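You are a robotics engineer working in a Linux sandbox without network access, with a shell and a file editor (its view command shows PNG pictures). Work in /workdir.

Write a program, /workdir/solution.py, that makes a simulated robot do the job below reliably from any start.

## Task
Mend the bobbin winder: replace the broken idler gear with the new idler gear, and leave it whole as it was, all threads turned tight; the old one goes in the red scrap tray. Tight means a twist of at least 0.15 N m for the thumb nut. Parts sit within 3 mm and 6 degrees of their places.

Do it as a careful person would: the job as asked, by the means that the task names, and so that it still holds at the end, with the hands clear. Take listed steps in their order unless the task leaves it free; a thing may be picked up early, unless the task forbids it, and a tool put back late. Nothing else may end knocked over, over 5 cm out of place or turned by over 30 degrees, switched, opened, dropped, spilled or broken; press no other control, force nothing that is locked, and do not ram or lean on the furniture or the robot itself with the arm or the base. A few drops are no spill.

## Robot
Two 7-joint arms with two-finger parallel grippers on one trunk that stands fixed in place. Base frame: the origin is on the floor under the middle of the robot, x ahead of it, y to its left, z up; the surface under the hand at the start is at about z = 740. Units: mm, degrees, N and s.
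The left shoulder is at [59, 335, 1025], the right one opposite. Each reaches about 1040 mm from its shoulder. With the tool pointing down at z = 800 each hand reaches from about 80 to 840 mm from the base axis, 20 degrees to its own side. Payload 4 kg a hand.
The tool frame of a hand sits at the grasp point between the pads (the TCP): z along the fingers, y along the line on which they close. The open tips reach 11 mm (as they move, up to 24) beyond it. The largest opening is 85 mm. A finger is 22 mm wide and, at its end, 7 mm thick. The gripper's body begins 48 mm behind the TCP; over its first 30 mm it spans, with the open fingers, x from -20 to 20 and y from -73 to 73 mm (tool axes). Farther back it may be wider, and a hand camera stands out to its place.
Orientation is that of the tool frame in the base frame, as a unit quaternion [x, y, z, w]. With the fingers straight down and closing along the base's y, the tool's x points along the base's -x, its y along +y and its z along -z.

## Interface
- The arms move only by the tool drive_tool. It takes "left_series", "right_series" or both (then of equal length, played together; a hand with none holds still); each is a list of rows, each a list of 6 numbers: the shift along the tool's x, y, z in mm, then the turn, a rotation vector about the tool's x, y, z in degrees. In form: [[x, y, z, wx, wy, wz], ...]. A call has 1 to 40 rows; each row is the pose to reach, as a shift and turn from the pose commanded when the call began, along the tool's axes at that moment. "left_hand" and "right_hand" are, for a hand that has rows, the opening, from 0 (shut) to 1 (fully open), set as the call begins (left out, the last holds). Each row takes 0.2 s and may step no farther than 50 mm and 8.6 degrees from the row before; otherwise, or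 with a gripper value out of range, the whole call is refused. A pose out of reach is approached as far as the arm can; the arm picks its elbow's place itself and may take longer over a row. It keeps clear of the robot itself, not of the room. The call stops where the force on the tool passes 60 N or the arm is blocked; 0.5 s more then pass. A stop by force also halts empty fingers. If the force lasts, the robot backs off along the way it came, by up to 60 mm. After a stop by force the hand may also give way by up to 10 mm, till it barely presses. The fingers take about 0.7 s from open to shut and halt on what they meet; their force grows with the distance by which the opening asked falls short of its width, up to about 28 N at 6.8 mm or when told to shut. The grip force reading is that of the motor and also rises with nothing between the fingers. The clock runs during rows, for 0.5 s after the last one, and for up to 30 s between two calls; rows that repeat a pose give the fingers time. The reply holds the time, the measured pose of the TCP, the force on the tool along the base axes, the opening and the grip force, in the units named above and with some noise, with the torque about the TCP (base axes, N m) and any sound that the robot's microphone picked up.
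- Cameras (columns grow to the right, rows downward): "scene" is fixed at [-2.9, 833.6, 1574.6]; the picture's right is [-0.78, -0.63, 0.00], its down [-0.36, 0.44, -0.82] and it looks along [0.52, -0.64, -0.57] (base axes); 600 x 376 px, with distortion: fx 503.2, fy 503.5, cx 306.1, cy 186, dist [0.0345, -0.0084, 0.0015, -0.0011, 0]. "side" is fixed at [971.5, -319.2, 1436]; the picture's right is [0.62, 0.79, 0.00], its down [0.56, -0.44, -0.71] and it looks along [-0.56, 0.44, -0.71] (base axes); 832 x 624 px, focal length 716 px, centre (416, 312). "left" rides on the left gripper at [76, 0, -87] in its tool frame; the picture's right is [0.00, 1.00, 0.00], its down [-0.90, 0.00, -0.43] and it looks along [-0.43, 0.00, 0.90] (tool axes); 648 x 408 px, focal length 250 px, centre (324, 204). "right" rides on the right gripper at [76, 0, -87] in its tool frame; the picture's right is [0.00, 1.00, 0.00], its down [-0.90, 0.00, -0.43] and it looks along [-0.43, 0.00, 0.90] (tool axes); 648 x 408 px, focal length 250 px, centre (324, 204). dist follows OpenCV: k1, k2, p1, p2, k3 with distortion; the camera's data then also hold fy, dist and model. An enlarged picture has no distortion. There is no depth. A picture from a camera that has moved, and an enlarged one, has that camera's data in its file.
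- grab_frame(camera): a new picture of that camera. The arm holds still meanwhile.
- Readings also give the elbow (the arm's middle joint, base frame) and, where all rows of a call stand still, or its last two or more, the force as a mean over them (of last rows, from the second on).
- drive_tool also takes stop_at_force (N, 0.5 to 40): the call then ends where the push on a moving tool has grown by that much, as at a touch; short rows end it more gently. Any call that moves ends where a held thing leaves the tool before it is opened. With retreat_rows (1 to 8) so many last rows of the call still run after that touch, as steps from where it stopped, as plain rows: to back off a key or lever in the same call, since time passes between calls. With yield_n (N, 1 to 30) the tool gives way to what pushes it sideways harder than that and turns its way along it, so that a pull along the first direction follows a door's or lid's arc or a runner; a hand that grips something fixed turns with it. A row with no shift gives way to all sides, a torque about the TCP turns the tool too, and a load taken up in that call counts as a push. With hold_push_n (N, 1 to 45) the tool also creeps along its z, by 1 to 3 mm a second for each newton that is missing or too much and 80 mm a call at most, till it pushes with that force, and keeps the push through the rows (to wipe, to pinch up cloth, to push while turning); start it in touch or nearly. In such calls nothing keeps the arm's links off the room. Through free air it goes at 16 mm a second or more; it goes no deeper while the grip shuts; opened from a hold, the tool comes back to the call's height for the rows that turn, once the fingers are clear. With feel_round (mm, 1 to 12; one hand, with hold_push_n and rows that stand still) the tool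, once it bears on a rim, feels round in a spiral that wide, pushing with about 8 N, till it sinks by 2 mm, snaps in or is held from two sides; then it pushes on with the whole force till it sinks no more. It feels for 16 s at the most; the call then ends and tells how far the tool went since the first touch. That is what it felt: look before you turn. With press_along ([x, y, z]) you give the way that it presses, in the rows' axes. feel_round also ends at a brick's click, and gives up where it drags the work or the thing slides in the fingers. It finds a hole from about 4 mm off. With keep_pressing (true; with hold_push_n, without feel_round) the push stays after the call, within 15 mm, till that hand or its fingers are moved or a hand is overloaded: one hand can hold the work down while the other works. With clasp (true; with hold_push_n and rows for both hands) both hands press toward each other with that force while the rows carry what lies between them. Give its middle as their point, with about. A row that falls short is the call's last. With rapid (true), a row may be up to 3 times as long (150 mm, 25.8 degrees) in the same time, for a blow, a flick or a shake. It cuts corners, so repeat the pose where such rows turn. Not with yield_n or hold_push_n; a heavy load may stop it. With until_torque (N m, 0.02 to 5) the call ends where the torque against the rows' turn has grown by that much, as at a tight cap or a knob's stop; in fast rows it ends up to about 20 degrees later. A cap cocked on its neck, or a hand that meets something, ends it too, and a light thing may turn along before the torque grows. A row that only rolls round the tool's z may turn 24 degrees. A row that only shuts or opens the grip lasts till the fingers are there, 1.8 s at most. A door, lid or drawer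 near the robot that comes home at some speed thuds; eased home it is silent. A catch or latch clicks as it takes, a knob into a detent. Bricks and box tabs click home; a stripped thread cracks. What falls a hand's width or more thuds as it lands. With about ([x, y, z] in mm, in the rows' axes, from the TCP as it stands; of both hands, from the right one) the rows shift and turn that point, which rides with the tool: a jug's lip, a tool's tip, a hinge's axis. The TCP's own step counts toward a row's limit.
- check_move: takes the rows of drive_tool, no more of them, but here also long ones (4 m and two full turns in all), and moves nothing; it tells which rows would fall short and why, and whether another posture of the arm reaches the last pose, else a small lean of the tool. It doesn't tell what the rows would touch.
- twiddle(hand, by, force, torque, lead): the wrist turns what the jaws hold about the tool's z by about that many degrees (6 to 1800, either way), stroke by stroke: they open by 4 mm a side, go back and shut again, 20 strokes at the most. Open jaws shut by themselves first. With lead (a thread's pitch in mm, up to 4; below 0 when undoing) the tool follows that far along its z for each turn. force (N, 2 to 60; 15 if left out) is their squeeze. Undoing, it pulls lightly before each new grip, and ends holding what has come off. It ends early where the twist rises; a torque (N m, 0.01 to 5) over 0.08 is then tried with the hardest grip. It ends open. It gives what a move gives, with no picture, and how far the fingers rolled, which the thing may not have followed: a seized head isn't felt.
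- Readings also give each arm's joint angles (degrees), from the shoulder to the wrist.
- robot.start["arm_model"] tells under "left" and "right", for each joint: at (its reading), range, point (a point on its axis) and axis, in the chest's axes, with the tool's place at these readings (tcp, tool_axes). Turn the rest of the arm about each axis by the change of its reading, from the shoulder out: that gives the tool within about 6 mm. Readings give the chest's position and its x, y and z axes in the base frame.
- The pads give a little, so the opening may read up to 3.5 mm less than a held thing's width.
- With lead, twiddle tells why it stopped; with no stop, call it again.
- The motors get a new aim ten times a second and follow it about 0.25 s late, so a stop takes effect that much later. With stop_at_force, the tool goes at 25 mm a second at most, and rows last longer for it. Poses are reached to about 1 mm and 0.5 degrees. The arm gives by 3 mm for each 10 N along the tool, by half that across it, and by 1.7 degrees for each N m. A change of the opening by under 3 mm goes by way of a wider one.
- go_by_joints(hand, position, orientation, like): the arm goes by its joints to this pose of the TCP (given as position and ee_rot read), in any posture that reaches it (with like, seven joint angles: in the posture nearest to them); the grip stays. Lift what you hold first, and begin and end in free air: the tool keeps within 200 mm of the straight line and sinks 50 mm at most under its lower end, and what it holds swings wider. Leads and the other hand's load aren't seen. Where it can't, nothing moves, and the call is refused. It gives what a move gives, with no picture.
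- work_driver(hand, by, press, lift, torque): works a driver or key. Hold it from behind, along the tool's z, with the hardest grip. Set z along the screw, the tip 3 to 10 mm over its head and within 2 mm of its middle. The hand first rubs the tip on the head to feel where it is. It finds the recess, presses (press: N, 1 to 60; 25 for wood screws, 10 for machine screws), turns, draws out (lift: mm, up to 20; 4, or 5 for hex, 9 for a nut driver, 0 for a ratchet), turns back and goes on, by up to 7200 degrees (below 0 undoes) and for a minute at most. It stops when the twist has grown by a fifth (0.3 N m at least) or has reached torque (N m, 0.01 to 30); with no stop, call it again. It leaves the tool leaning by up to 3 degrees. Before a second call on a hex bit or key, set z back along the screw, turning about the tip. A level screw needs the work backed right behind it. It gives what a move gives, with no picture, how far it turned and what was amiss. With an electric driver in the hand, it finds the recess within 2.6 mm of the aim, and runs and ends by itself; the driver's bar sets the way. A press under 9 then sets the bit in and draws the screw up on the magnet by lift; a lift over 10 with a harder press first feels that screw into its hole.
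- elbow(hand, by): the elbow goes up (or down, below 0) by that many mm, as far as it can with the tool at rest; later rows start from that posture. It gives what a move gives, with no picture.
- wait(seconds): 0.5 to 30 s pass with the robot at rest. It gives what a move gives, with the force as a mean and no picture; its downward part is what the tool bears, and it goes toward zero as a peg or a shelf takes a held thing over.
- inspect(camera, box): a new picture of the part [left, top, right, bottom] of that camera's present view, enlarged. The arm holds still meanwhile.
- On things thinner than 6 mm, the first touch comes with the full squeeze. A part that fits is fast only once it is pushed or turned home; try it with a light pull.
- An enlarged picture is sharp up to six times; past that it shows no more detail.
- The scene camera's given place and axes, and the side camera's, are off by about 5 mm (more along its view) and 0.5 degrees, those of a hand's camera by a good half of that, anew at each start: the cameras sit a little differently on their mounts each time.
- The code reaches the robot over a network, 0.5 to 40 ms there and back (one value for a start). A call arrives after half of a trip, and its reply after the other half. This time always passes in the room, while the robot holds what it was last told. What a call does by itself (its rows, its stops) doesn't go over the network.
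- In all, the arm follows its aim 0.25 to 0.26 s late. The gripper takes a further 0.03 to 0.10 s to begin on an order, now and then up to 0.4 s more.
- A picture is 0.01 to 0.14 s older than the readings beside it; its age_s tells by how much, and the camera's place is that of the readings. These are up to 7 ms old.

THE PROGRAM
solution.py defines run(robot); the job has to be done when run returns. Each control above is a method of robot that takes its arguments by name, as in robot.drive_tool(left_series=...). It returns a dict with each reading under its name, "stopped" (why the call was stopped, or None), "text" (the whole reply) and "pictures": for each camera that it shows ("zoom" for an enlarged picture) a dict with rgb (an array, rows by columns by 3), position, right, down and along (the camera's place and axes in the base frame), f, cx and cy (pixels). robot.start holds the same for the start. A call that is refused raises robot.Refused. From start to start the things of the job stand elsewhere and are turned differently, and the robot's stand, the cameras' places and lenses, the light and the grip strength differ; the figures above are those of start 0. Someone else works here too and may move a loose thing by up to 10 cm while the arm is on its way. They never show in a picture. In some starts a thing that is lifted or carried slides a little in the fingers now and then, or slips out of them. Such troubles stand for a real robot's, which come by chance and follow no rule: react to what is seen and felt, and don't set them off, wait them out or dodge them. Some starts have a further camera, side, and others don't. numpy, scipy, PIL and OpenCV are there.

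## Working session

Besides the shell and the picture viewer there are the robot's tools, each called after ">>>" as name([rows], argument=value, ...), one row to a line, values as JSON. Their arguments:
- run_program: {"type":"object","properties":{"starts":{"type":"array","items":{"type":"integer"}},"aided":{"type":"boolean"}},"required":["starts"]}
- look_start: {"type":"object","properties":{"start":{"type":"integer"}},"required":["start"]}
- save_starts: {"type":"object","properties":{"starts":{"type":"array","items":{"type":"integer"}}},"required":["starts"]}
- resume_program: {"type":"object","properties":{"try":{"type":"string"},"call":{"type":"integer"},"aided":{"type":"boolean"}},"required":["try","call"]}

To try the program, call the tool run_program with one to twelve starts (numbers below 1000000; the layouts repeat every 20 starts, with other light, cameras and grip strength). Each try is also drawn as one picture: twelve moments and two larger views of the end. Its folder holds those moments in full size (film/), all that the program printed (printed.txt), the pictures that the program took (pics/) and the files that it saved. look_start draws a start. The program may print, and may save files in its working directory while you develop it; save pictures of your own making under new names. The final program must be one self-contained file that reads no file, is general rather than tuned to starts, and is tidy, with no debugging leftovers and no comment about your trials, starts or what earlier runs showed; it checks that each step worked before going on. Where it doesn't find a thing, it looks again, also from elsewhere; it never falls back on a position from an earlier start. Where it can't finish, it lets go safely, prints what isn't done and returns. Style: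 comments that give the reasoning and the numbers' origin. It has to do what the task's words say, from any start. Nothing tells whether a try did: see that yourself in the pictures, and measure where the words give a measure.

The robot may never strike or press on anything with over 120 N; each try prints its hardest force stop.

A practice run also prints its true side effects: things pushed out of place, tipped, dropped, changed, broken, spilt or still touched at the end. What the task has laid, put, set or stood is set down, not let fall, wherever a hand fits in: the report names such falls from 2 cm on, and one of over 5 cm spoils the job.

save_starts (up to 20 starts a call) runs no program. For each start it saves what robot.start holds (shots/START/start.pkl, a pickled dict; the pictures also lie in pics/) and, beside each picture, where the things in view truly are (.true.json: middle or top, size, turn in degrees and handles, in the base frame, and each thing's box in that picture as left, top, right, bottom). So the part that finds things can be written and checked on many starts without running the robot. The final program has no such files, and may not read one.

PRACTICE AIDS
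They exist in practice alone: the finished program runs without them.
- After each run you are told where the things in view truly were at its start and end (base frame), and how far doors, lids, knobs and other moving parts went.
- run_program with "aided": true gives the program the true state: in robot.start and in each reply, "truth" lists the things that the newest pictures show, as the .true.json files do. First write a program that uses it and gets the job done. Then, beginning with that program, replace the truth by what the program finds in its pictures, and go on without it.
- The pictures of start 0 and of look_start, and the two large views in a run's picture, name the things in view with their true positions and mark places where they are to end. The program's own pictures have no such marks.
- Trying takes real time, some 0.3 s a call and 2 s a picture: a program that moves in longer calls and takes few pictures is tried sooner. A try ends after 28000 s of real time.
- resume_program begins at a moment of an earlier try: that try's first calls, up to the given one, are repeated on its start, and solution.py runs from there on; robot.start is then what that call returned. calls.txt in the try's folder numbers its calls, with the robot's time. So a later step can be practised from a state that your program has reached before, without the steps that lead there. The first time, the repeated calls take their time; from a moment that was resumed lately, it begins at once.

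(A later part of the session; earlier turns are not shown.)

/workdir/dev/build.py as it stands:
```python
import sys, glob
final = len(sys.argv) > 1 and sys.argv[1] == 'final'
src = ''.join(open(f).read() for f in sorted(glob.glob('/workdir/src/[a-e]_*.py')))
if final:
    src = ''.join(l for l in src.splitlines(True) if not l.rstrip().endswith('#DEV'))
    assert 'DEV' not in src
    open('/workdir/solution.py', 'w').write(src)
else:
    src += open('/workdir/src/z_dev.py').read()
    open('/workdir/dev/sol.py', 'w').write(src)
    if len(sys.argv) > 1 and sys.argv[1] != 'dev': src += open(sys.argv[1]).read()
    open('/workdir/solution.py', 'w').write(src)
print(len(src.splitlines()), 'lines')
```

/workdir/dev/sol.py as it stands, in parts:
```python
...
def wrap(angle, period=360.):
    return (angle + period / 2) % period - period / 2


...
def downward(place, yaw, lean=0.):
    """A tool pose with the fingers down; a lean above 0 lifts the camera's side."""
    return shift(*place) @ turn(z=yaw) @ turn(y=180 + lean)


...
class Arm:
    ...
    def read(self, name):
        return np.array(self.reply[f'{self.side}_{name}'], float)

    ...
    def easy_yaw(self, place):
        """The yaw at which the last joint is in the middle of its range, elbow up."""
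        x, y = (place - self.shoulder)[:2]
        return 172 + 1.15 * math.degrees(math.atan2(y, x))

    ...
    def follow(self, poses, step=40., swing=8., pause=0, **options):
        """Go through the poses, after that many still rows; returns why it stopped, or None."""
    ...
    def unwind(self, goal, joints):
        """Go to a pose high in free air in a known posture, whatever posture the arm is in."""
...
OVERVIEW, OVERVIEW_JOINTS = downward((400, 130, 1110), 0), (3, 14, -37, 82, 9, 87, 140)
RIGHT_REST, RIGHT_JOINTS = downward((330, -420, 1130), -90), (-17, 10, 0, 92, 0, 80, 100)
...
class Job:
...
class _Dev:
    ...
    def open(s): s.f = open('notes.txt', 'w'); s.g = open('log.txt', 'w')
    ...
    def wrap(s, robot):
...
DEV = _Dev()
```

>>> run_program(starts=[165,166,167,168,169,170], aided=true)

```text
start 165: the program ran to its end; ended at 808 s after 405 calls; force stops 0; side effects: none; picture: runs/023_start165/film.png
truly, at the start (base frame, mm): bobbin winder bed middle [465.0, 49.0, 773.0], turned -89.0 degrees; drive gear middle [465.0, 84.0, 784.0], turned -89.0 degrees; spindle gear middle [466.0, 6.0, 787.0], turned -89.0 degrees; idler gear middle [641.0, 188.0, 751.0], turned -17.0 degrees; bridge plate middle [465.0, 50.0, 790.0], turned -89.0 degrees; thumb nut middle [464.0, 126.0, 802.0], turned -89.0 degrees; thumb nut middle [467.0, -26.0, 802.0], turned -89.0 degrees; crank middle [448.0, 83.0, 820.0], turned -89.0 degrees; broken idler gear middle [466.0, 36.0, 773.0], turned -89.0 degrees; red scrap tray top [613.0, 46.0, 744.0], turned -85.0 degrees; spares dish middle [541.0, 269.0, 748.0], turned -97.0 degrees; scrap tray middle [613.0, 46.0, 748.0], turned 95.0 degrees; bobbin winder leaflet middle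 [826.0, 41.0, 873.0], turned -87.0 degrees
truly, at the end (base frame, mm): bobbin winder bed middle [465.0, 48.0, 773.0], turned -89.0 degrees; drive gear middle [465.0, 83.0, 784.0], turned -89.0 degrees; spindle gear middle [466.0, 4.0, 787.0], turned -85.0 degrees; idler gear middle [465.0, 35.0, 773.0], turned 155.0 degrees; bridge plate middle [465.0, 49.0, 790.0], turned -88.0 degrees; thumb nut middle [464.0, 125.0, 802.0], turned 110.0 degrees; thumb nut middle [467.0, -27.0, 802.0], turned -61.0 degrees; crank middle [448.0, 83.0, 820.0], turned -89.0 degrees; broken idler gear middle [614.0, 45.0, 755.0], turned -90.0 degrees; red scrap tray top [613.0, 46.0, 744.0], turned -85.0 degrees; scrap tray middle [613.0, 46.0, 748.0], turned 95.0 degrees; spares dish middle [541.0, 269.0, 748.0], turned -97.0 degrees; bobbin winder leaflet middle [826.0, 41.0, 873.0], turned -87.0 degrees
the thumb nut has left the fingers; going on from there
the new gear has left the fingers; going on from there
the bridge plate needs a new grip; going on from there
the thumb nut needs a new grip; going on from there
The bobbin winder is mended.

start 166: the program ran to its end; ended at 395 s after 191 calls; force stops 1, the hardest at 60 N; side effects: none; picture: runs/023_start166/film.png
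truly, at the start (base frame, mm): bobbin winder bed middle [446.0, 79.0, 773.0], turned -92.0 degrees; drive gear middle [447.0, 114.0, 784.0], turned -92.0 degrees; spindle gear middle [444.0, 36.0, 787.0], turned -92.0 degrees; idler gear middle [450.0, 221.0, 751.0], turned -2.0 degrees; bridge plate middle [446.0, 80.0, 790.0], turned -92.0 degrees; thumb nut middle [449.0, 156.0, 802.0], turned -92.0 degrees; thumb nut middle [443.0, 4.0, 802.0], turned -92.0 degrees; crank middle [431.0, 114.0, 820.0], turned -92.0 degrees; broken idler gear middle [446.0, 66.0, 773.0], turned -92.0 degrees; red scrap tray top [553.0, -162.0, 744.0], turned 78.0 degrees; scrap tray middle [553.0, -162.0, 748.0], turned -102.0 degrees; spares dish middle [470.0, 320.0, 748.0], turned -97.0 degrees; bobbin winder leaflet middle [749.0, 97.0, 873.0], turned -82.0 degrees
truly, at the end (base frame, mm): bobbin winder bed middle [459.0, 29.0, 773.0], turned -84.0 degrees; drive gear middle [455.0, 64.0, 784.0], turned -83.0 degrees; spindle gear middle [463.0, -13.0, 787.0], turned -34.0 degrees; idler gear middle [450.0, 221.0, 751.0], turned -2.0 degrees; bridge plate middle [459.0, 30.0, 790.0], turned -85.0 degrees; thumb nut middle [571.0, 217.0, 748.0], turned 59.0 degrees; thumb nut middle [467.0, -45.0, 808.0], turned -89.0 degrees; crank middle [556.0, 137.0, 757.0], turned -153.0 degrees; broken idler gear middle [460.0, 17.0, 773.0], turned -84.0 degrees; red scrap tray top [553.0, -162.0, 744.0], turned 78.0 degrees; scrap tray middle [553.0, -162.0, 748.0], turned -102.0 degrees; bobbin winder leaflet middle [750.0, 97.0, 873.0], turned -83.0 degrees; spares dish middle [470.0, 320.0, 748.0], turned -97.0 degrees
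the crank has slid in the fingers; going on from there
the thumb nut has left the fingers; going on from there
the thumb nut was laid down for a better grip; going on from there
the fingers missed the nut; going on from there
Stopped: the thumb nut doesn't come free. Not done: take off the second nut, take off the bridge plate, put the broken gear in the tray, fit the new gear, put the bridge plate back, put the first nut back, turn the first nut tight, put the second nut back, turn the second nut tight, put the crank back.

start 167: the program ran to its end; ended at 852 s after 417 calls; force stops 0; side effects: none; picture: runs/023_start167/film.png
truly, at the start (base frame, mm): bobbin winder bed middle [551.0, 208.0, 773.0], turned -124.0 degrees; drive gear middle [571.0, 237.0, 784.0], turned -124.0 degrees; spindle gear middle [526.0, 173.0, 787.0], turned -124.0 degrees; idler gear middle [622.0, 442.0, 751.0], turned 154.0 degrees; bridge plate middle [551.0, 209.0, 790.0], turned -124.0 degrees; thumb nut middle [594.0, 272.0, 802.0], turned -124.0 degrees; thumb nut middle [508.0, 146.0, 802.0], turned -124.0 degrees; crank middle [557.0, 247.0, 820.0], turned -124.0 degrees; broken idler gear middle [543.0, 197.0, 773.0], turned -124.0 degrees; red scrap tray top [596.0, -107.0, 744.0], turned 109.0 degrees; spares dish middle [497.0, 410.0, 748.0], turned -90.0 degrees; bobbin winder leaflet middle [786.0, 203.0, 873.0], turned -94.0 degrees; scrap tray middle [596.0, -107.0, 748.0], turned -71.0 degrees
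truly, at the end (base frame, mm): bobbin winder bed middle [549.0, 209.0, 773.0], turned -125.0 degrees; drive gear middle [569.0, 238.0, 784.0], turned -125.0 degrees; spindle gear middle [524.0, 174.0, 787.0], turned -126.0 degrees; idler gear middle [542.0, 198.0, 773.0], turned 80.0 degrees; bridge plate middle [550.0, 210.0, 790.0], turned -126.0 degrees; thumb nut middle [593.0, 272.0, 802.0], turned 164.0 degrees; thumb nut middle [505.0, 148.0, 802.0], turned 87.0 degrees; crank middle [555.0, 248.0, 820.0], turned -126.0 degrees; broken idler gear middle [595.0, -108.0, 755.0], turned -120.0 degrees; red scrap tray top [596.0, -107.0, 744.0], turned 109.0 degrees; bobbin winder leaflet middle [786.0, 203.0, 873.0], turned -94.0 degrees; spares dish middle [497.0, 410.0, 748.0], turned -90.0 degrees; scrap tray middle [596.0, -107.0, 748.0], turned -71.0 degrees
the broken gear has left the fingers; going on from there
the new gear has left the fingers; going on from there
the new gear was laid down for a better grip; going on from there
the thumb nut needs a new grip; going on from there
the thumb nut needs a new grip; going on from there
The bobbin winder is mended.

start 168: the program ran to its end; ended at 991 s after 487 calls; force stops 0; side effects: none; picture: runs/023_start168/film.png
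truly, at the start (base frame, mm): bobbin winder bed middle [501.0, 20.0, 773.0], turned -123.0 degrees; drive gear middle [520.0, 49.0, 784.0], turned -123.0 degrees; spindle gear middle [478.0, -17.0, 787.0], turned -123.0 degrees; idler gear middle [369.0, 205.0, 751.0], turned -162.0 degrees; bridge plate middle [502.0, 20.0, 790.0], turned -123.0 degrees; thumb nut middle [543.0, 84.0, 802.0], turned -123.0 degrees; thumb nut middle [460.0, -43.0, 802.0], turned -123.0 degrees; crank middle [506.0, 58.0, 820.0], turned -123.0 degrees; broken idler gear middle [494.0, 9.0, 773.0], turned -123.0 degrees; red scrap tray top [596.0, -177.0, 744.0], turned 74.0 degrees; spares dish middle [531.0, 321.0, 748.0], turned -72.0 degrees; scrap tray middle [596.0, -177.0, 748.0], turned -106.0 degrees; bobbin winder leaflet middle [786.0, 76.0, 873.0], turned -89.0 degrees
truly, at the end (base frame, mm): bobbin winder bed middle [500.0, 21.0, 773.0], turned -124.0 degrees; drive gear middle [520.0, 50.0, 784.0], turned -124.0 degrees; spindle gear middle [476.0, -15.0, 787.0], turned -124.0 degrees; idler gear middle [493.0, 10.0, 773.0], turned 107.0 degrees; bridge plate middle [500.0, 21.0, 790.0], turned -124.0 degrees; thumb nut middle [543.0, 85.0, 802.0], turned -155.0 degrees; thumb nut middle [459.0, -41.0, 802.0], turned 38.0 degrees; crank middle [507.0, 59.0, 820.0], turned -125.0 degrees; broken idler gear middle [595.0, -176.0, 755.0], turned -31.0 degrees; red scrap tray top [596.0, -177.0, 744.0], turned 74.0 degrees; bobbin winder leaflet middle [786.0, 76.0, 873.0], turned -89.0 degrees; scrap tray middle [596.0, -177.0, 748.0], turned -106.0 degrees; spares dish middle [531.0, 321.0, 748.0], turned -72.0 degrees
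the thumb nut has left the fingers; going on from there
the bridge plate has left the fingers; going on from there
the bridge plate was laid down for a better grip; going on from there
the thumb nut has left the fingers; going on from there
the thumb nut was laid down for a better grip; going on from there
a thumb nut isn't tight yet; going on from there
the thumb nut has left the fingers; going on from there
The bobbin winder is mended.

start 169: the program ran to its end; ended at 898 s after 451 calls; force stops 0; side effects: none; picture: runs/023_start169/film.png
truly, at the start (base frame, mm): bobbin winder bed middle [492.0, -26.0, 773.0], turned -54.0 degrees; drive gear middle [471.0, 2.0, 784.0], turned -54.0 degrees; spindle gear middle [517.0, -61.0, 787.0], turned -54.0 degrees; idler gear middle [536.0, 161.0, 751.0], turned -62.0 degrees; bridge plate middle [491.0, -25.0, 790.0], turned -54.0 degrees; thumb nut middle [447.0, 37.0, 802.0], turned -54.0 degrees; thumb nut middle [536.0, -87.0, 802.0], turned -54.0 degrees; crank middle [458.0, -7.0, 820.0], turned -54.0 degrees; broken idler gear middle [499.0, -36.0, 773.0], turned -54.0 degrees; red scrap tray top [538.0, -233.0, 744.0], turned 93.0 degrees; scrap tray middle [538.0, -233.0, 748.0], turned -87.0 degrees; spares dish middle [482.0, 277.0, 748.0], turned -62.0 degrees; bobbin winder leaflet middle [742.0, 27.0, 873.0], turned -80.0 degrees
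truly, at the end (base frame, mm): bobbin winder bed middle [489.0, -26.0, 773.0], turned -55.0 degrees; drive gear middle [469.0, 2.0, 784.0], turned -55.0 degrees; spindle gear middle [514.0, -62.0, 787.0], turned -59.0 degrees; idler gear middle [497.0, -37.0, 773.0], turned -55.0 degrees; bridge plate middle [489.0, -26.0, 790.0], turned -54.0 degrees; thumb nut middle [444.0, 36.0, 802.0], turned -21.0 degrees; thumb nut middle [532.0, -87.0, 802.0], turned 20.0 degrees; crank middle [455.0, -8.0, 820.0], turned -54.0 degrees; broken idler gear middle [536.0, -232.0, 755.0], turned -95.0 degrees; red scrap tray top [538.0, -234.0, 744.0], turned 93.0 degrees; bobbin winder leaflet middle [742.0, 27.0, 873.0], turned -80.0 degrees; scrap tray middle [538.0, -234.0, 748.0], turned -87.0 degrees; spares dish middle [482.0, 277.0, 748.0], turned -62.0 degrees
the thumb nut has left the fingers; going on from there
the bridge plate has left the fingers; going on from there
the broken gear has left the fingers; going on from there
the broken gear was laid down for a better grip; going on from there
the new gear needs a new grip; going on from there
The bobbin winder is mended.

start 170: the program ran to its end; ended at 1025 s after 485 calls; force stops 0; side effects: none; picture: runs/023_start170/film.png
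truly, at the start (base frame, mm): bobbin winder bed middle [459.0, 139.0, 773.0], turned -91.0 degrees; drive gear middle [460.0, 174.0, 784.0], turned -91.0 degrees; spindle gear middle [458.0, 96.0, 787.0], turned -91.0 degrees; idler gear middle [478.0, 299.0, 751.0], turned 107.0 degrees; bridge plate middle [459.0, 140.0, 790.0], turned -91.0 degrees; thumb nut middle [461.0, 216.0, 802.0], turned -91.0 degrees; thumb nut middle [458.0, 64.0, 802.0], turned -91.0 degrees; crank middle [443.0, 175.0, 820.0], turned -91.0 degrees; broken idler gear middle [459.0, 126.0, 773.0], turned -91.0 degrees; red scrap tray top [476.0, -54.0, 744.0], turned 76.0 degrees; scrap tray middle [476.0, -54.0, 748.0], turned -104.0 degrees; bobbin winder leaflet middle [689.0, 166.0, 873.0], turned -84.0 degrees; spares dish middle [417.0, 420.0, 748.0], turned -89.0 degrees
truly, at the end (base frame, mm): bobbin winder bed middle [457.0, 140.0, 773.0], turned -91.0 degrees; drive gear middle [458.0, 175.0, 784.0], turned -91.0 degrees; spindle gear middle [456.0, 97.0, 787.0], turned -82.0 degrees; idler gear middle [457.0, 128.0, 773.0], turned 102.0 degrees; bridge plate middle [457.0, 142.0, 790.0], turned -91.0 degrees; thumb nut middle [459.0, 217.0, 802.0], turned 157.0 degrees; thumb nut middle [455.0, 65.0, 802.0], turned 135.0 degrees; crank middle [442.0, 175.0, 820.0], turned -91.0 degrees; broken idler gear middle [474.0, -55.0, 755.0], turned -90.0 degrees; red scrap tray top [476.0, -54.0, 744.0], turned 76.0 degrees; bobbin winder leaflet middle [689.0, 166.0, 873.0], turned -84.0 degrees; scrap tray middle [476.0, -54.0, 748.0], turned -104.0 degrees; spares dish middle [417.0, 420.0, 748.0], turned -89.0 degrees
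the thumb nut has left the fingers; going on from there
the thumb nut has left the fingers; going on from there
the thumb nut was laid down for a better grip; going on from there
the bridge plate has left the fingers; going on from there
the bridge plate was laid down for a better grip; going on from there
the bridge plate has left the fingers; going on from there
the bridge plate needs a new grip; going on from there
The bobbin winder is mended.
```

```bash
cd /workdir; awk '/STEP take off the second nut/{f=1} f' runs/023_start166/notes.txt | sed -E 's/ +/ /g' | grep -v 'chose\|unwound' | cut -c1-220 | head -90
```

```text
126 251.5 STEP take off the second nut
126 251.5 travel (444.0 4.4 870.6 | 178.1 t180.0) 7 top 870.56
127 254.2 aim error [-2.15, 0.57, 2.04]
128 254.2 fit 23 BED+ pic 41 (444.8 79.3 740.3 | -91.5 t0.0) score 0.85 d [-1.62, 0.01, -0.0]
129 254.2 fit 24 NUT pic 42 (442.8 4.4 793.3 | -90.2 t0.0) score 0.77 d [0.02, 0.03, -0.98]
129 254.2 take thumb nut (442.8 4.4 793.3 | -90.2 t0.0) 
129 254.2 truth [('bobbin winder bed', [446.0, 79.0, 773.0], -92.0, 0, [740.0, 806.0]), ('thumb nut', [571.0, 217.0, 748.0], 59.0, 0, [740.0, 756.0]), ('thumb nut', [443.0, 4.0, 802.0], -92.0, 0, [794.0, 810.0])]
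131 257.7 settled 1 [-0.36, 0.15, -0.36, -0.0, -0.11, 0.03]
133 261.2 settled 1 [0.09, -0.36, -0.25, 0.1, -0.33, -0.14]
134 264.4 undo 0 [442.9, 4.1, 825.9] [-2.7, 0.8, 1.2] 23.8
136 270.6 undo 1 [442.2, 3.6, 825.5] [-4.2, 0.5, 0.4] 23.9
138 277.0 undo 2 [442.8, 3.8, 825.5] [-1.8, -1.9, -0.6] 22.9
140 283.8 undo 3 [442.2, 3.9, 825.4] [0.2, -2.9, 1.1] 23.4
142 289.8 undo 4 [441.0, 3.3, 826.2] [-2.9, 0.7, 2.3] 22.9
144 296.4 undo 5 [440.9, 3.1, 825.5] [-2.7, -2.3, 0.6] 22.3
146 302.8 undo 6 [441.7, 3.2, 825.2] [-2.5, -1.3, -0.1] 22.3
148 308.8 undo 7 [443.3, 3.3, 825.8] [2.2, -3.0, 0.5] 22.5
150 315.1 undo 8 [443.8, 3.2, 826.9] [1.8, -2.6, 2.6] 23.2
152 322.2 undo 9 [442.3, 2.4, 825.5] [-0.7, -2.9, 0.7] 23.2
154 328.6 undo 10 [442.2, 2.7, 824.8] [1.2, -3.8, 0.5] 22.7
155 331.8 aim error [1.36, 3.5, 1.19]
156 335.1 undo 11 [442.4, 4.2, 824.9] [0.2, 1.0, -0.2] 0.0
156 335.1 TROUBLE the fingers missed the nut
156 335.1 truth [('thumb nut', [571.0, 217.0, 748.0], 59.0, 0, [740.0, 756.0]), ('thumb nut', [467.0, -14.0, 808.0], -90.0, 0, [800.0, 816.0])]
157 337.6 travel (400.0 130.0 1110.0 | -145.0 t180.0) 6 top 1110.0
158 340.5 aim error [1.47, -1.88, -2.1]
159 350.2 travel (442.8 4.4 870.6 | 178.5 t180.0) 9 top 1083.75
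161 353.6 fit 25 BED+ pic 43 (456.0 87.5 740.3 | -83.9 t0.0) score 0.51 d [11.24, 8.14, 0.0]
162 353.6 fit 26 NUT pic 44 (464.0 12.8 800.6 | -83.9 t0.0) score 0.08 d [-0.02, -0.08, 6.3]
162 353.6 travel (473.6 16.0 900.3 | 17.7 t180.0) 9 top 900.32
164 356.8 travel (457.9 20.9 900.3 | 127.7 t180.0) 6 top 900.32
166 359.2 travel (458.7 4.5 900.3 | -122.3 t180.0) 6 top 900.61
168 361.9 marks 3 thumb nut 3 [[467.0, -14.0, 803.0], [284.0, 88.0, 809.0], [224.0, 1.0, 755.0], [470.0, 127.0, 773.0]]
168 361.9 truth [('thumb nut', [571.0, 217.0, 748.0], 59.0, 0, [740.0, 756.0]), ('thumb nut', [467.0, -14.0, 808.0], -90.0, 0, [800.0, 816.0])]
168 361.9 travel (476.7 -11.4 893.3 | 15.3 t180.0) 12 top 899.61
170 366.2 travel (461.3 -5.9 893.3 | 125.3 t180.0) 6 top 893.32
172 368.5 travel (461.4 -22.3 893.3 | -124.7 t180.0) 6 top 893.32
174 371.1 tumbled 3 thumb nut [(0.7, 0), (0.68, 0), (0.68, 0), (0.68, 0), (0.67, 1)] [466.64, -13.55, 808.02]
174 371.1 truth [('thumb nut', [571.0, 217.0, 748.0], 59.0, 0, [740.0, 756.0]), ('thumb nut', [467.0, -14.0, 808.0], -90.0, 0, [800.0, 816.0])]
174 371.1 travel (466.6 -13.5 870.3 | -88.9 t180.0) 2 top 881.73
176 377.1 fit 27 NUT pic 51 (466.6 -13.6 800.0 | -40.4 t0.0) score 0.81 d [-0.0, -0.05, 0.0]
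176 377.1 take thumb nut (466.6 -13.6 800.0 | -40.4 t0.0) 
176 377.1 truth [('bobbin winder bed', [459.0, 61.0, 773.0], -84.0, 0, [740.0, 806.0]), ('thumb nut', [571.0, 217.0, 748.0], 59.0, 0, [740.0, 756.0]), ('thumb nut', [467.0, -14.0, 808.0], -90.0, 0, [800.0, 816.0])]
180 381.8 settled 2 [0.8, 0.12, -0.74, 0.16, 0.0, 0.35]
181 383.1 gripped 24.1 39.8 [-0.6, -0.5, 0.4]
182 383.1 fit 28 NUT pic 52 (466.6 -13.2 800.0 | -40.4 t0.0) score 0.91 d [0.44, -0.2, -0.01]
182 383.1 gripped at thumb nut share 0.91 change [0.43, -0.2, -0.01, -0.0, 0.02, -0.03] local (0.2 -0.2 24.5 | -48.7 t179.9)
182 383.1 truth [('thumb nut', [571.0, 217.0, 748.0], 59.0, 0, [740.0, 756.0]), ('thumb nut', [467.0, -14.0, 808.0], -90.0, 0, [800.0, 816.0])]
183 384.3 > drive_tool ["stopped in row 2 (left hand): the force on the tool changed by as much as was asked; the commanded pose now lies on the row's line, as far along as the tool got"] F [-0.4, 0.1, -0.2] o 24.1
184 385.4 > drive_tool ["stopped in row 2 (left hand): the force on the tool changed by as much as was asked; the commanded pose now lies on the row's line, as far along as the tool got"] F [-1.7, 0.0, -0.2] o 24.1
185 386.5 > drive_tool ["stopped in row 2 (left hand): the force on the tool changed by as much as was asked; the commanded pose now lies on the row's line, as far along as the tool got"] F [-0.4, 1.3, 0.0] o 24.1
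186 387.6 > drive_tool ["stopped in row 2 (left hand): the force on the tool changed by as much as was asked; the commanded pose now lies on the row's line, as far along as the tool got"] F [0.0, 0.9, -0.1] o 24.1
186 387.6 STOPPED the thumb nut doesn't come free
186 387.6 park off rest 0.0 slant 0.14 failed 0
186 387.6 travel (466.5 -73.8 779.9 | -119.0 t179.9) 5 top 845.87
187 389.7 > drive_tool ['stops so far: 1, the hardest at 60 N', 'stopped in row 7 (left hand): the force on the tool passed its limit at 60 N (the readings are from after the stop); the commanded pose is now the measured
188 390.6 > drive_tool ['stops so far: 1, the hardest at 60 N', "stopped in row 2 (left hand): the force on the tool changed by as much as was asked; the commanded pose now lies on the row's line, as far along as the too
188 390.6 INJECT thumb nut (464.2 -50.7 794.0 | -61.1 t0.1)
189 391.8 > drive_tool ['stops so far: 1, the hardest at 60 N'] F [0.1, 1.0, 0.6] o 37.0
190 392.9 > drive_tool ['stops so far: 1, the hardest at 60 N'] F [-1.8, 1.2, -0.2] o 22.5
191 395.2 > drive_tool ['stops so far: 1, the hardest at 60 N'] F [0.2, -1.0, -0.1] o 32.2
191 395.2 END
```

```bash
cd /workdir; cat > dev/jt.py <<'E'
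import sys,json,numpy as np
for l in open(f'/workdir/runs/{sys.argv[1]}/log.txt'):
    d=json.loads(l); r=d['r']
    if int(sys.argv[2])<=d['n']<=int(sys.argv[3]) and d['call'] not in('inspect','grab_frame','check_move'):
        print(d['n'],d['call'][:5],r['time'],np.round(r['left_position']).astype(int),np.round(r['left_joint angles']).astype(int),np.round(r['left_elbow']).astype(int),r['left_opening'])
E
python3 dev/jt.py 023_start166 54 60;  python3 dev/jt.py 023_start166 112 138; python3 dev/jt.py 023_start166 152 159; grep -n "unwound\|refused" runs/023_start166/notes.txt | cut -c1-140
```

```text
54 drive 91.7 [449 156 826] [-13  50 -61 107  52  57  56] [ 364  409 1302] 31.3
55 drive 94.7 [447 156 825] [ 66  49  68 110 -54  60 -27] [ 206   44 1295] 21.8
56 drive 98.6 [449 156 825] [-13  50 -61 107  52  57  55] [ 368  408 1302] 31.3
57 drive 101.5 [447 155 825] [ 65  49  68 110 -54  60 -26] [ 203   40 1298] 21.9
58 drive 105.6 [449 156 825] [-13  49 -61 107  53  56  55] [ 368  411 1305] 31.1
59 drive 108.5 [447 156 826] [ 65  49  68 110 -54  61 -27] [ 203   39 1295] 22.1
60 drive 112.5 [449 157 825] [-13  50 -60 107  52  57  56] [ 363  410 1303] 31.2
112 drive 230.9 [563 222 841] [15 40  5 89 -4 52 14] [ 322  265 1347] 85.2
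114 drive 233.5 [572 209 842] [ 45  53  59  88 -47  68 -64] [ 305   99 1278] 85.2
116 drive 239.4 [571 217 810] [ 42  54  55  90 -48  63 -55] [ 316  106 1269] 32.4
118 drive 242.1 [571 218 766] [ 41  57  52  91 -52  58 -53] [ 332  103 1246] 32.4
119 drive 243.4 [572 218 766] [ 41  58  52  91 -52  58 -53] [ 332  103 1246] 21.7
121 drive 244.8 [571 218 777] [ 41  56  52  91 -51  59 -53] [ 335  103 1255] 21.7
122 drive 246.8 [571 218 780] [ 41  56  53  91 -50  59 -54] [ 328  102 1254] 21.7
124 drive 249.4 [571 218 765] [ 41  58  52  91 -52  58 -52] [ 334   99 1248] 21.7
125 drive 251.5 [571 218 811] [ 42  54  55  90 -48  62 -55] [ 317  107 1272] 31.1
127 drive 254.2 [442   4 872] [ 65  40  41  91 -29  60 -14] [ 183   83 1346] 31.9
130 drive 256.9 [442   4 825] [ 63  44  38  94 -32  54 -12] [ 197   69 1322] 31.9
131 drive 257.7 [443   5 825] [ 63  44  38  94 -32  54 -12] [ 200   65 1324] 31.9
132 drive 260.5 [443   4 826] [  6  60 -67  91  58  70  60] [ 422  301 1236] 31.3
133 drive 261.2 [443   5 825] [  6  60 -67  91  58  70  60] [ 422  301 1236] 31.3
134 drive 264.4 [443   4 826] [ 74  53  62  94 -51  65 -34] [ 159    4 1276] 23.8
135 drive 267.6 [443   5 824] [  6  60 -67  91  58  70  60] [ 421  299 1239] 31.5
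136 drive 270.6 [442   4 826] [ 74  53  61  94 -51  65 -34] [ 162    7 1273] 23.9
137 drive 273.8 [443   4 825] [  6  60 -67  91  58  70  60] [ 420  302 1239] 31.7
138 drive 277.0 [443   4 826] [ 74  53  61  94 -51  65 -34] [ 159    6 1273] 22.9
152 drive 322.2 [442   2 826] [ 75  53  62  94 -51  65 -34] [ 157    6 1270] 23.2
153 drive 325.4 [444   4 825] [  6  60 -66  91  58  69  60] [ 419  300 1238] 30.6
154 drive 328.6 [442   3 825] [ 75  53  62  94 -51  65 -34] [ 160    6 1271] 22.7
155 drive 331.8 [444   7 826] [  6  60 -67  92  58  69  60] [ 417  302 1245] 32.6
156 drive 335.1 [442   4 825] [ 75  54  62  94 -51  65 -34] [ 160    3 1269] 0.0
157 drive 337.6 [443   5 886] [ 76  49  66  91 -46  72 -37] [ 146   24 1300] 10.2
158 drive 340.5 [ 402  128 1108] [ 84  24  83  84 -24  93 -38] [  90  152 1406] 10.2
159 go_by 350.2 [ 400  130 1110] [  3  14 -36  81   8  87 141] [ 161  331 1433] 10.2
3:1 2.8 unwound right [329.4, -420.3, 1129.8] [-34.8, -3.9, -14.4, 94.7, -1.1, 89.0, 110.2]
4:2 3.8 unwound left [399.7, 130.3, 1109.8] [2.5, 14.1, -36.9, 81.5, 8.5, 87.2, 141.1]
92:79 167.4 unwound left [400.0, 130.1, 1110.0] [2.8, 14.1, -36.3, 81.3, 8.3, 87.3, 141.2]
128:103 217.0 unwound left [399.7, 130.3, 1110.1] [3.4, 13.9, -35.5, 81.4, 8.0, 87.2, 141.4]
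192:159 350.2 unwound left [400.5, 130.0, 1110.0] [3.0, 14.1, -36.1, 81.3, 8.3, 87.2, 141.0]
```

```bash
cd /workdir; python3 - <<'E'
import json
for l in open('runs/023_start166/log.txt'):
    d=json.loads(l); r=d['r']
    if 150<=d['n']<=157:
        print(d['n'],r['time'],r['left_position'],r['left_contact_force'],r['left_wrist_torque'],r['left_opening'],r['stopped'],[(t['name'][:9],t['centre'],t['yaw']) for t in r.get('truth',[]) if 'centre' in t and ('bed' in t['name'] or 'nut' in t['name'])], d['kw'].get('left_series'))
E
ls runs/023_start166 | grep -v fit; sed -n 150,158p runs/023_start166/calls.txt | cut -c1-200; ls runs/023_start166/film
```

```text
150 315.1 [443.8, 3.2, 826.9] [1.8, -2.6, 2.6] [-0.17, -0.04, -0.04] 23.2 None [('bobbin wi', [445.0, 77.0, 773.0], -92.0), ('thumb nut', [571.0, 217.0, 748.0], 59.0), ('thumb nut', [443.0, 2.0, 806.0], 93.0)] [9, [0.0, 0.0, 0.0, 0.0, 0.0, -180.0]]
151 319.0 [442.2, 4.7, 824.6] [0.3, 0.4, 0.3] [-0.01, -0.01, 0.01] 31.5 None [('bobbin wi', [446.0, 77.0, 773.0], -92.0), ('thumb nut', [571.0, 217.0, 748.0], 59.0), ('thumb nut', [443.0, 2.0, 806.0], 93.0)] [9, [0.0, 0.0, 0.0, 0.0, 0.0, 180.0]]
152 322.2 [442.3, 2.4, 825.5] [-0.7, -2.9, 0.7] [-0.15, -0.04, -0.02] 23.2 None [('bobbin wi', [445.0, 77.0, 773.0], -92.0), ('thumb nut', [571.0, 217.0, 748.0], 59.0), ('thumb nut', [443.0, 3.0, 807.0], -85.0)] [9, [0.0, 0.0, 0.0, 0.0, 0.0, -180.0]]
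153 325.4 [443.6, 4.5, 825.1] [0.5, -0.4, 0.3] [0.01, 0.01, 0.0] 30.6 None [('bobbin wi', [446.0, 77.0, 773.0], -91.0), ('thumb nut', [571.0, 217.0, 748.0], 59.0), ('thumb nut', [444.0, 2.0, 807.0], -86.0)] [9, [0.0, 0.0, 0.0, 0.0, 0.0, 180.0]]
154 328.6 [442.2, 2.7, 824.8] [1.2, -3.8, 0.5] [-0.06, -0.03, -0.04] 22.7 None [('bobbin wi', [445.0, 77.0, 773.0], -92.0), ('thumb nut', [571.0, 217.0, 748.0], 59.0), ('thumb nut', [442.0, 2.0, 807.0], 98.0)] [9, [0.0, 0.0, 0.0, 0.0, 0.0, -180.0]]
155 331.8 [444.1, 7.1, 826.5] [-2.1, 4.5, 0.9] [0.05, 0.04, 0.05] 32.6 None [('bobbin wi', [459.0, 61.0, 773.0], -84.0), ('thumb nut', [571.0, 217.0, 748.0], 59.0), ('thumb nut', [467.0, -14.0, 808.0], -91.0)] [9, [0.0, 0.0, 0.0, 0.0, 0.0, 180.0]]
156 335.1 [442.4, 4.2, 824.9] [0.2, 1.0, -0.2] [-0.01, 0.02, -0.01] 0.0 None [('bobbin wi', [459.0, 61.0, 773.0], -84.0), ('thumb nut', [571.0, 217.0, 748.0], 59.0), ('thumb nut', [467.0, -14.0, 808.0], -90.0)] [9, [0.0, 0.0, 0.0, 0.0, 0.0, -180.0]]
157 337.6 [442.9, 4.9, 885.6] [0.2, -0.2, 0.2] [0.01, 0.01, 0.0] 10.2 None [('bobbin wi', [459.0, 61.0, 773.0], -84.0), ('thumb nut', [571.0, 217.0, 748.0], 59.0), ('thumb nut', [467.0, -14.0, 808.0], -90.0)] [8, [0.06416054084581901, 0.09526783671358885, -59.99981153469662, 3.5024050419246277e-17, -8.50121731948093e-18, 8.768945991725627e-15]]
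calls.txt
film
film.png
log.txt
marks01.pkl
marks02.pkl
marks03.pkl
notes.txt
pics
printed.txt
solution.py
tumbled01.jpg
tumbled01.pkl
tumbled02.jpg
tumbled02.pkl
tumbled03.jpg
tumbled03.pkl
150 315.1 s drive_tool
151 319.0 s drive_tool
152 322.2 s drive_tool
153 325.4 s drive_tool
154 328.6 s drive_tool
155 331.8 s drive_tool
156 335.1 s drive_tool
157 337.6 s drive_tool
158 340.5 s drive_tool
00_0s.png
01_24s.png
02_41s.png
03_67s.png
04_88s.png
05_116s.png
06_137s.png
07_179s.png
08_217s.png
09_271s.png
10_319s.png
11_395s.png
```

```bash
cd /workdir; cat > dev/x11.py <<'E'


def run(robot):
    def show(r): print(r['time'], r['left_position'], r['left_contact_force'], r['left_opening'], [(t['name'][:9], t['centre'], t['yaw']) for t in r.get('truth', []) if 'centre' in t and ('bed' in t['name'] or 'nut' in t['name'])])
    show(robot.start)
    show(robot.drive_tool(left_series=[[0] * 6] * 2, left_hand=31 / 85))
    show(robot.drive_tool(left_series=[[0] * 6] * 10))
    for k in range(4):
        show(robot.drive_tool(left_series=[[0, 0, 0, 0, 0, 22.5], [0, 0, 0, 0, 0, 45]]))
E
python3 dev/build.py dev/x11.py
```

```text
1829 lines
```

>>> resume_program(try="runs/023_start166", call=154, aided=true)

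```text
start 166: the program ran to its end; ended at 337 s after 6 calls; force stops 0; side effects: winder nut1 is still touched; picture: runs/024_start166/film.png
truly, at the start (base frame, mm): bobbin winder bed middle [446.0, 79.0, 773.0], turned -92.0 degrees; drive gear middle [447.0, 114.0, 784.0], turned -92.0 degrees; spindle gear middle [444.0, 36.0, 787.0], turned -92.0 degrees; idler gear middle [450.0, 221.0, 751.0], turned -2.0 degrees; bridge plate middle [446.0, 80.0, 790.0], turned -92.0 degrees; thumb nut middle [449.0, 156.0, 802.0], turned -92.0 degrees; thumb nut middle [443.0, 4.0, 802.0], turned -92.0 degrees; crank middle [431.0, 114.0, 820.0], turned -92.0 degrees; broken idler gear middle [446.0, 66.0, 773.0], turned -92.0 degrees; red scrap tray top [553.0, -162.0, 744.0], turned 78.0 degrees; scrap tray middle [553.0, -162.0, 748.0], turned -102.0 degrees; spares dish middle [470.0, 320.0, 748.0], turned -97.0 degrees; bobbin winder leaflet middle [749.0, 97.0, 873.0], turned -82.0 degrees
truly, at the end (base frame, mm): bobbin winder bed middle [448.0, 75.0, 773.0], turned -90.0 degrees; drive gear middle [448.0, 110.0, 784.0], turned -89.0 degrees; spindle gear middle [449.0, 32.0, 787.0], turned -40.0 degrees; idler gear middle [450.0, 221.0, 751.0], turned -2.0 degrees; bridge plate middle [449.0, 76.0, 790.0], turned -90.0 degrees; thumb nut middle [571.0, 217.0, 748.0], turned 59.0 degrees; thumb nut middle [449.0, 0.0, 807.0], turned 13.0 degrees; crank middle [556.0, 137.0, 757.0], turned -153.0 degrees; broken idler gear middle [448.0, 62.0, 773.0], turned -90.0 degrees; red scrap tray top [553.0, -162.0, 744.0], turned 78.0 degrees; scrap tray middle [553.0, -162.0, 748.0], turned -102.0 degrees; bobbin winder leaflet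 middle [750.0, 97.0, 873.0], turned -83.0 degrees; spares dish middle [470.0, 320.0, 748.0], turned -97.0 degrees
328.6 [442.2, 2.7, 824.8] [0.3, -2.6, 1.0] 22.6 [('bobbin wi', [445.0, 77.0, 773.0], -92.0), ('thumb nut', [571.0, 217.0, 748.0], 59.0), ('thumb nut', [442.0, 2.0, 807.0], 98.0)]
329.8 [442.6, 4.8, 823.8] [0.0, 0.5, 0.3] 31.8 [('bobbin wi', [445.0, 77.0, 773.0], -92.0), ('thumb nut', [571.0, 217.0, 748.0], 59.0), ('thumb nut', [442.0, 2.0, 807.0], 99.0)]
333.1 [442.4, 5.0, 825.0] [-0.2, 0.4, 0.8] 31.8 [('bobbin wi', [445.0, 77.0, 773.0], -92.0), ('thumb nut', [571.0, 217.0, 748.0], 59.0), ('thumb nut', [442.0, 2.0, 807.0], 99.0)]
334.1 [437.2, 4.8, 823.5] [-7.9, 1.4, -1.9] 31.2 [('bobbin wi', [448.0, 76.0, 773.0], -90.0), ('thumb nut', [571.0, 217.0, 748.0], 59.0), ('thumb nut', [449.0, 1.0, 807.0], 101.0)]
335.1 [443.6, 5.3, 824.4] [0.4, 0.7, 0.6] 31.8 [('bobbin wi', [449.0, 75.0, 773.0], -89.0), ('thumb nut', [571.0, 217.0, 748.0], 59.0), ('thumb nut', [451.0, 0.0, 807.0], 102.0)]
336.3 [446.4, 5.5, 825.4] [3.0, 0.2, -1.4] 31.9 [('bobbin wi', [449.0, 75.0, 773.0], -89.0), ('thumb nut', [571.0, 217.0, 748.0], 59.0), ('thumb nut', [450.0, 0.0, 807.0], 58.0)]
337.4 [444.9, 3.4, 826.4] [1.4, -0.3, 0.8] 32.0 [('bobbin wi', [448.0, 75.0, 773.0], -90.0), ('thumb nut', [571.0, 217.0, 748.0], 59.0), ('thumb nut', [449.0, 0.0, 807.0], 13.0)]
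```

```bash
cd /workdir; grep -l twiddle runs/*/calls.txt; ls dev; for r in $(grep -l twiddle runs/*/calls.txt); do d=$(dirname $r); echo == $d; grep -n "twiddle" $d/solution.py | head -5 | cut -c1-200; grep -B1 -A1 twiddle $r | head -12; done
```

```text
runs/005_start0/calls.txt
arm2.py
ba1.py
ba2.py
ba3.py
base.py
build.py
camoff.py
cases.py
cmd.py
e1.py
e2.py
e3.py
e4.py
e5.py
e6.py
e7.py
e8.py
e9.py
ed.py
ev.py
geo.py
jl.py
jt.py
lg.py
mont.py
ortho.py
sm.py
sol.py
sq.py
src_before_recovery
t1.py
t10.py
t11.py
t12.py
t13.py
t14.py
t15.py
t16.py
t2.py
t3.py
t4.py
t5.py
t6.py
t7.py
t8.py
t9.py
true_pose.npy
util.py
vis0.py
x1.py
x10.py
x11.py
x2.py
x3.py
x4.py
x5.py
x6.py
x7.py
x8.py
x9.py
== runs/005_start0
110:            L.last = robot.twiddle(hand='left', by=-720, force=25, lead=-1.0); L.sync(); L.show('twiddle'); tr(L.last, 'thumb nut')
17 25.8 s drive_tool
18 85.1 s twiddle
19 85.1 s inspect
20 157.2 s twiddle
21 157.2 s inspect
22 228.7 s twiddle
23 228.7 s inspect
--
38 247.3 s drive_tool
39 309.3 s twiddle
40 309.3 s inspect
41 378.1 s twiddle
```

```bash
cd /workdir; cut -c1-260 runs/005_start0/printed.txt | grep -i -A2 "twiddle" | head -30; cat > dev/t17.py <<'E'
"""bed drift during the nut strokes, and joints at the stroke ends"""
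import sys,glob,json,numpy as np
for p in sys.argv[1:]:
  for r in sorted(glob.glob(f'/workdir/runs/{p}*')):
    L=[json.loads(l) for l in open(r+'/log.txt')]; out=[]; cur=[]
    for d in L+[None]:
        s=d and d['kw'].get('left_series')
        if s and abs(abs(s[1][5])-180)<1 and abs(s[1][0])<.01 and s[0]>8 and not d['kw'].get('rapid'): cur.append(d['r'])
        elif cur:
            if len(cur)>8:
                B=np.array([t['centre'][:2] for x in cur for t in x.get('truth',[]) if 'bed' in t['name'] and 'centre' in t]); J=np.array([x['left_joint angles'] for x in cur[:4]])
                out.append('%2.0fmm j3 %3.0f..%3.0f %.1fs'%(np.linalg.norm(np.diff(B,axis=0),axis=1).max() if len(B)>1 else -1,J[:,2].min(),J[:,2].max(),(cur[4]['time']-cur[0]['time'])/4))
            cur=[]
    print(r[14:],' | '.join(out))
E
python3 dev/t17.py 015 016 019 023
```

```text
015_start120  1mm j3 -67.. 61 3.1s |  0mm j3 -69.. 60 3.1s |  0mm j3 -59.. 70 3.2s |  0mm j3 -53.. 74 3.2s
015_start121  1mm j3 -64.. 64 3.2s |  1mm j3 -64.. 65 3.3s |  1mm j3 -60.. 68 3.2s |  0mm j3 -56.. 72 3.2s
015_start122  0mm j3 -62.. 67 3.3s |  1mm j3 -69.. 59 3.3s |  1mm j3 -74.. 53 3.2s |  0mm j3 -68.. 60 3.4s
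015_start123 
015_start124  1mm j3 -62.. 67 3.1s |  1mm j3 -76.. 50 3.0s |  1mm j3 -66.. 62 3.5s |  0mm j3 -56.. 73 3.2s
015_start125  1mm j3 -61.. 68 3.0s |  0mm j3 -73.. 55 3.2s |  1mm j3 -55.. 73 3.2s |  0mm j3 -72.. 55 3.2s
015_start126  1mm j3 -61.. 68 3.2s |  1mm j3 -53.. 75 3.4s |  1mm j3 -66.. 62 3.2s |  1mm j3 -71.. 57 3.4s
015_start127  1mm j3 -73.. 55 3.3s |  1mm j3 -66.. 63 3.1s |  1mm j3 -59.. 69 3.6s |  1mm j3 -69.. 60 3.2s
015_start128  0mm j3 -70.. 59 3.8s |  0mm j3 -72.. 56 3.2s |  0mm j3 -59.. 70 3.2s |  1mm j3 -54.. 74 3.3s
015_start129  1mm j3 -58.. 70 3.4s |  1mm j3 -64.. 63 3.5s |  1mm j3 -58.. 70 3.4s |  0mm j3 -62.. 65 3.7s
015_start130  1mm j3 -60.. 68 3.1s |  1mm j3 -68.. 60 3.5s |  1mm j3 -65.. 64 3.2s |  1mm j3 -68.. 60 3.3s
015_start131  1mm j3 -61.. 65 3.5s |  0mm j3 -49.. 48 3.6s |  1mm j3 -63.. 63 3.5s |  1mm j3 -59.. 54 3.6s
016_start132 
016_start133 
016_start134 
016_start135 
016_start136 
016_start137 
016_start138 
016_start139 
016_start140 
016_start141 
016_start142 
016_start143 
019_start107  0mm j3 -68.. 60 3.2s |  1mm j3 -59.. 69 3.1s |  1mm j3 -63.. 66 3.3s |  1mm j3 -68.. 60 3.2s
019_start109  1mm j3 -70.. 58 3.1s |  0mm j3 -63.. 64 3.5s |  0mm j3 -60.. 68 3.2s |  0mm j3 -62.. 65 3.3s
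019_start123  1mm j3 -75.. 52 3.4s |  0mm j3 -68.. 61 3.4s |  1mm j3 -62.. 66 3.1s |  1mm j3 -56.. 73 3.4s
019_start136  1mm j3 -55.. 74 3.6s |  1mm j3 -67.. 61 3.4s |  1mm j3 -61.. 68 3.2s |  1mm j3 -70.. 58 3.2s
023_start165  0mm j3 -110..-40 3.8s |  0mm j3 -58.. 72 3.5s |  0mm j3 -64.. 65 3.0s |  0mm j3 -59.. 70 3.3s
023_start166  1mm j3 -61.. 68 3.3s | 21mm j3 -67.. 62 3.2s
023_start167  0mm j3 -64.. 64 3.5s |  1mm j3 -67.. 61 3.3s |  1mm j3 -71.. 57 3.3s |  0mm j3 -54.. 74 3.3s
023_start168  0mm j3 -70.. 58 3.1s |  1mm j3 -66.. 62 3.4s |  1mm j3 -66.. 62 3.3s |  1mm j3 -56.. 73 3.1s
023_start169  0mm j3 -61.. 68 3.3s |  1mm j3 -66.. 61 3.6s |  1mm j3 -66.. 63 3.0s |  0mm j3 -66.. 61 3.9s
023_start170  0mm j3 -63.. 65 3.2s |  1mm j3 -62.. 67 3.2s |  1mm j3 -65.. 64 3.4s |  1mm j3 -67.. 61 3.4s
```

```bash
cd /workdir; cut -c1-330 runs/005_start0/printed.txt | sed -n 1,60p | grep -v "^ *$" | tail -42; cat dev/jl.py | head -20
```

```text
import sys, json, numpy as np
from scipy.spatial.transform import Rotation as Rot
for l in open(sys.argv[1]+'/log.txt'):
    d=json.loads(l); r=d['r']
    if 'left_position' not in r or d['call'] in ('inspect','grab_frame'): continue
    R=Rot.from_quat(r['left_ee_rot']).as_matrix()
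    print(d['n'],d['call'][:5],r['time'],r['left_position'],round(np.degrees(np.arctan2(-R[1,0],-R[0,0]))),[round(x) for x in r['left_joint angles']],[round(x) for x in r['left_elbow']],[x.split(':')[1] for x in r['text'].split('\n') if x.startswith('left joints')])
```

```bash
cd /workdir; ls runs/005_start0 | head; python3 - <<'E'
import json,os
p='runs/005_start0/log.txt'
for l in open(p):
    d=json.loads(l); r=d['r']
    if d.get('call')=='twiddle':
        print(d['n'],d['kw'],r['time'],r['left_position'],r['left_joint angles'],[x[:230] for x in r['text'].split('\n') if x and not x.startswith(('left_','right_','chest','time','left joints','right joints'))],[(t['name'][:9],t['centre'],t['yaw']) for t in r.get('truth',[]) if 'centre' in t and ('bed' in t['name'] or 'nut' in t['name'])])
E
cat > dev/x11.py <<'E'


def run(robot):
    robot = DEV.wrap(robot)
    job = Job(robot); arm = job.arm
    job.right.unwind(RIGHT_REST, RIGHT_JOINTS); arm.unwind(OVERVIEW, OVERVIEW_JOINTS)
    place = np.array([443., 4., 900.]); easy = arm.easy_yaw(place)
    arm.follow([downward(place, easy - 150)] * 3, step=45, swing=20, rapid=True)
    for way in (1, -1):
        for off in range(-150 * way, 151 * way, 15 * way):
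            goal = downward(place, easy + off)
            arm.reply = robot.drive_tool(left_series=[[0, 0, 0, 0, 0, -15 * way * (off != -150 * way)]])
            print(off, arm.reply['time'], arm.read('joint angles').round().astype(int).tolist(), (arm.pose - goal)[:3, 3].round(1).tolist())
E
python3 dev/build.py dev/x11.py
```

```text
calls.txt
film.png
log.txt
notes.txt
printed.txt
solution.py
18 {'hand': 'left', 'by': -720, 'force': 25, 'lead': -1.0} 85.1 [569.2, 189.7, 821.0] [31.1, 44.9, 26.6, 87.4, -22.5, 53.3, -71.9] ['fingers rolled: -720.0', 'strokes: 5'] [('bobbin wi', [549.0, 115.0, 773.0], -105.0), ('thumb nut', [569.0, 189.0, 804.0], -106.0), ('thumb nut', [529.0, 43.0, 802.0], -105.0)]
20 {'hand': 'left', 'by': -720, 'force': 25, 'lead': -1.0} 157.2 [568.9, 189.1, 822.8] [29.2, 44.2, 22.4, 86.9, -17.9, 52.8, -75.8] ['fingers rolled: -720.0', 'strokes: 6'] [('bobbin wi', [549.0, 115.0, 773.0], -105.0), ('thumb nut', [569.0, 189.0, 806.0], -106.0), ('thumb nut', [529.0, 43.0, 802.0], -105.0)]
22 {'hand': 'left', 'by': -720, 'force': 25, 'lead': -1.0} 228.7 [569.5, 188.5, 830.6] [29.0, 43.8, 21.6, 85.9, -16.1, 54.3, -77.4] ['fingers rolled: -720.0', 'strokes: 6', 'stopped: it has come off its thread and is still held'] [('bobbin wi', [549.0, 115.0, 773.0], -105.0), ('thumb nut', [569.0, 189.0, 814.0], -105.0), ('thumb nut', [529.0, 43.0, 802.0], -105.0)]
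39 {'hand': 'left', 'by': -720, 'force': 25, 'lead': -1.0} 309.3 [528.4, 40.9, 824.2] [54.9, 51.0, 43.9, 82.5, -37.9, 61.9, -167.9] ['fingers rolled: -604.0', 'strokes: 5'] [('bobbin wi', [549.0, 115.0, 773.0], -106.0), ('thumb nut', [400.0, 280.0, 748.0], 76.0), ('thumb nut', [529.0, 43.0, 804.0], 141.0)]
41 {'hand': 'left', 'by': -720, 'force': 25, 'lead': -1.0} 378.1 [528.3, 43.1, 827.4] [54.3, 50.0, 42.7, 83.2, -36.8, 60.9, -168.8] ['fingers rolled: -720.0', 'strokes: 5'] [('bobbin wi', [549.0, 115.0, 773.0], -106.0), ('thumb nut', [400.0, 280.0, 748.0], 76.0), ('thumb nut', [529.0, 43.0, 806.0], 142.0)]
43 {'hand': 'left', 'by': -720, 'force': 25, 'lead': -1.0} 446.9 [529.8, 42.3, 829.0] [55.0, 50.0, 43.1, 83.2, -36.2, 60.6, -169.5] ['fingers rolled: -720.0', 'strokes: 5'] [('bobbin wi', [549.0, 115.0, 773.0], -106.0), ('thumb nut', [400.0, 280.0, 748.0], 76.0), ('thumb nut', [529.0, 43.0, 808.0], 143.0)]
45 {'hand': 'left', 'by': -720, 'force': 25, 'lead': -1.0} 465.3 [526.9, 42.6, 834.5] [55.2, 49.4, 43.4, 83.0, -35.9, 61.5, -169.8] ['fingers rolled: -180.0', 'strokes: 2', 'stopped: it has come off its thread and is still held'] [('bobbin wi', [549.0, 115.0, 773.0], -106.0), ('thumb nut', [400.0, 280.0, 748.0], 76.0), ('thumb nut', [528.0, 42.0, 813.0], -37.0)]
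1833 lines
```

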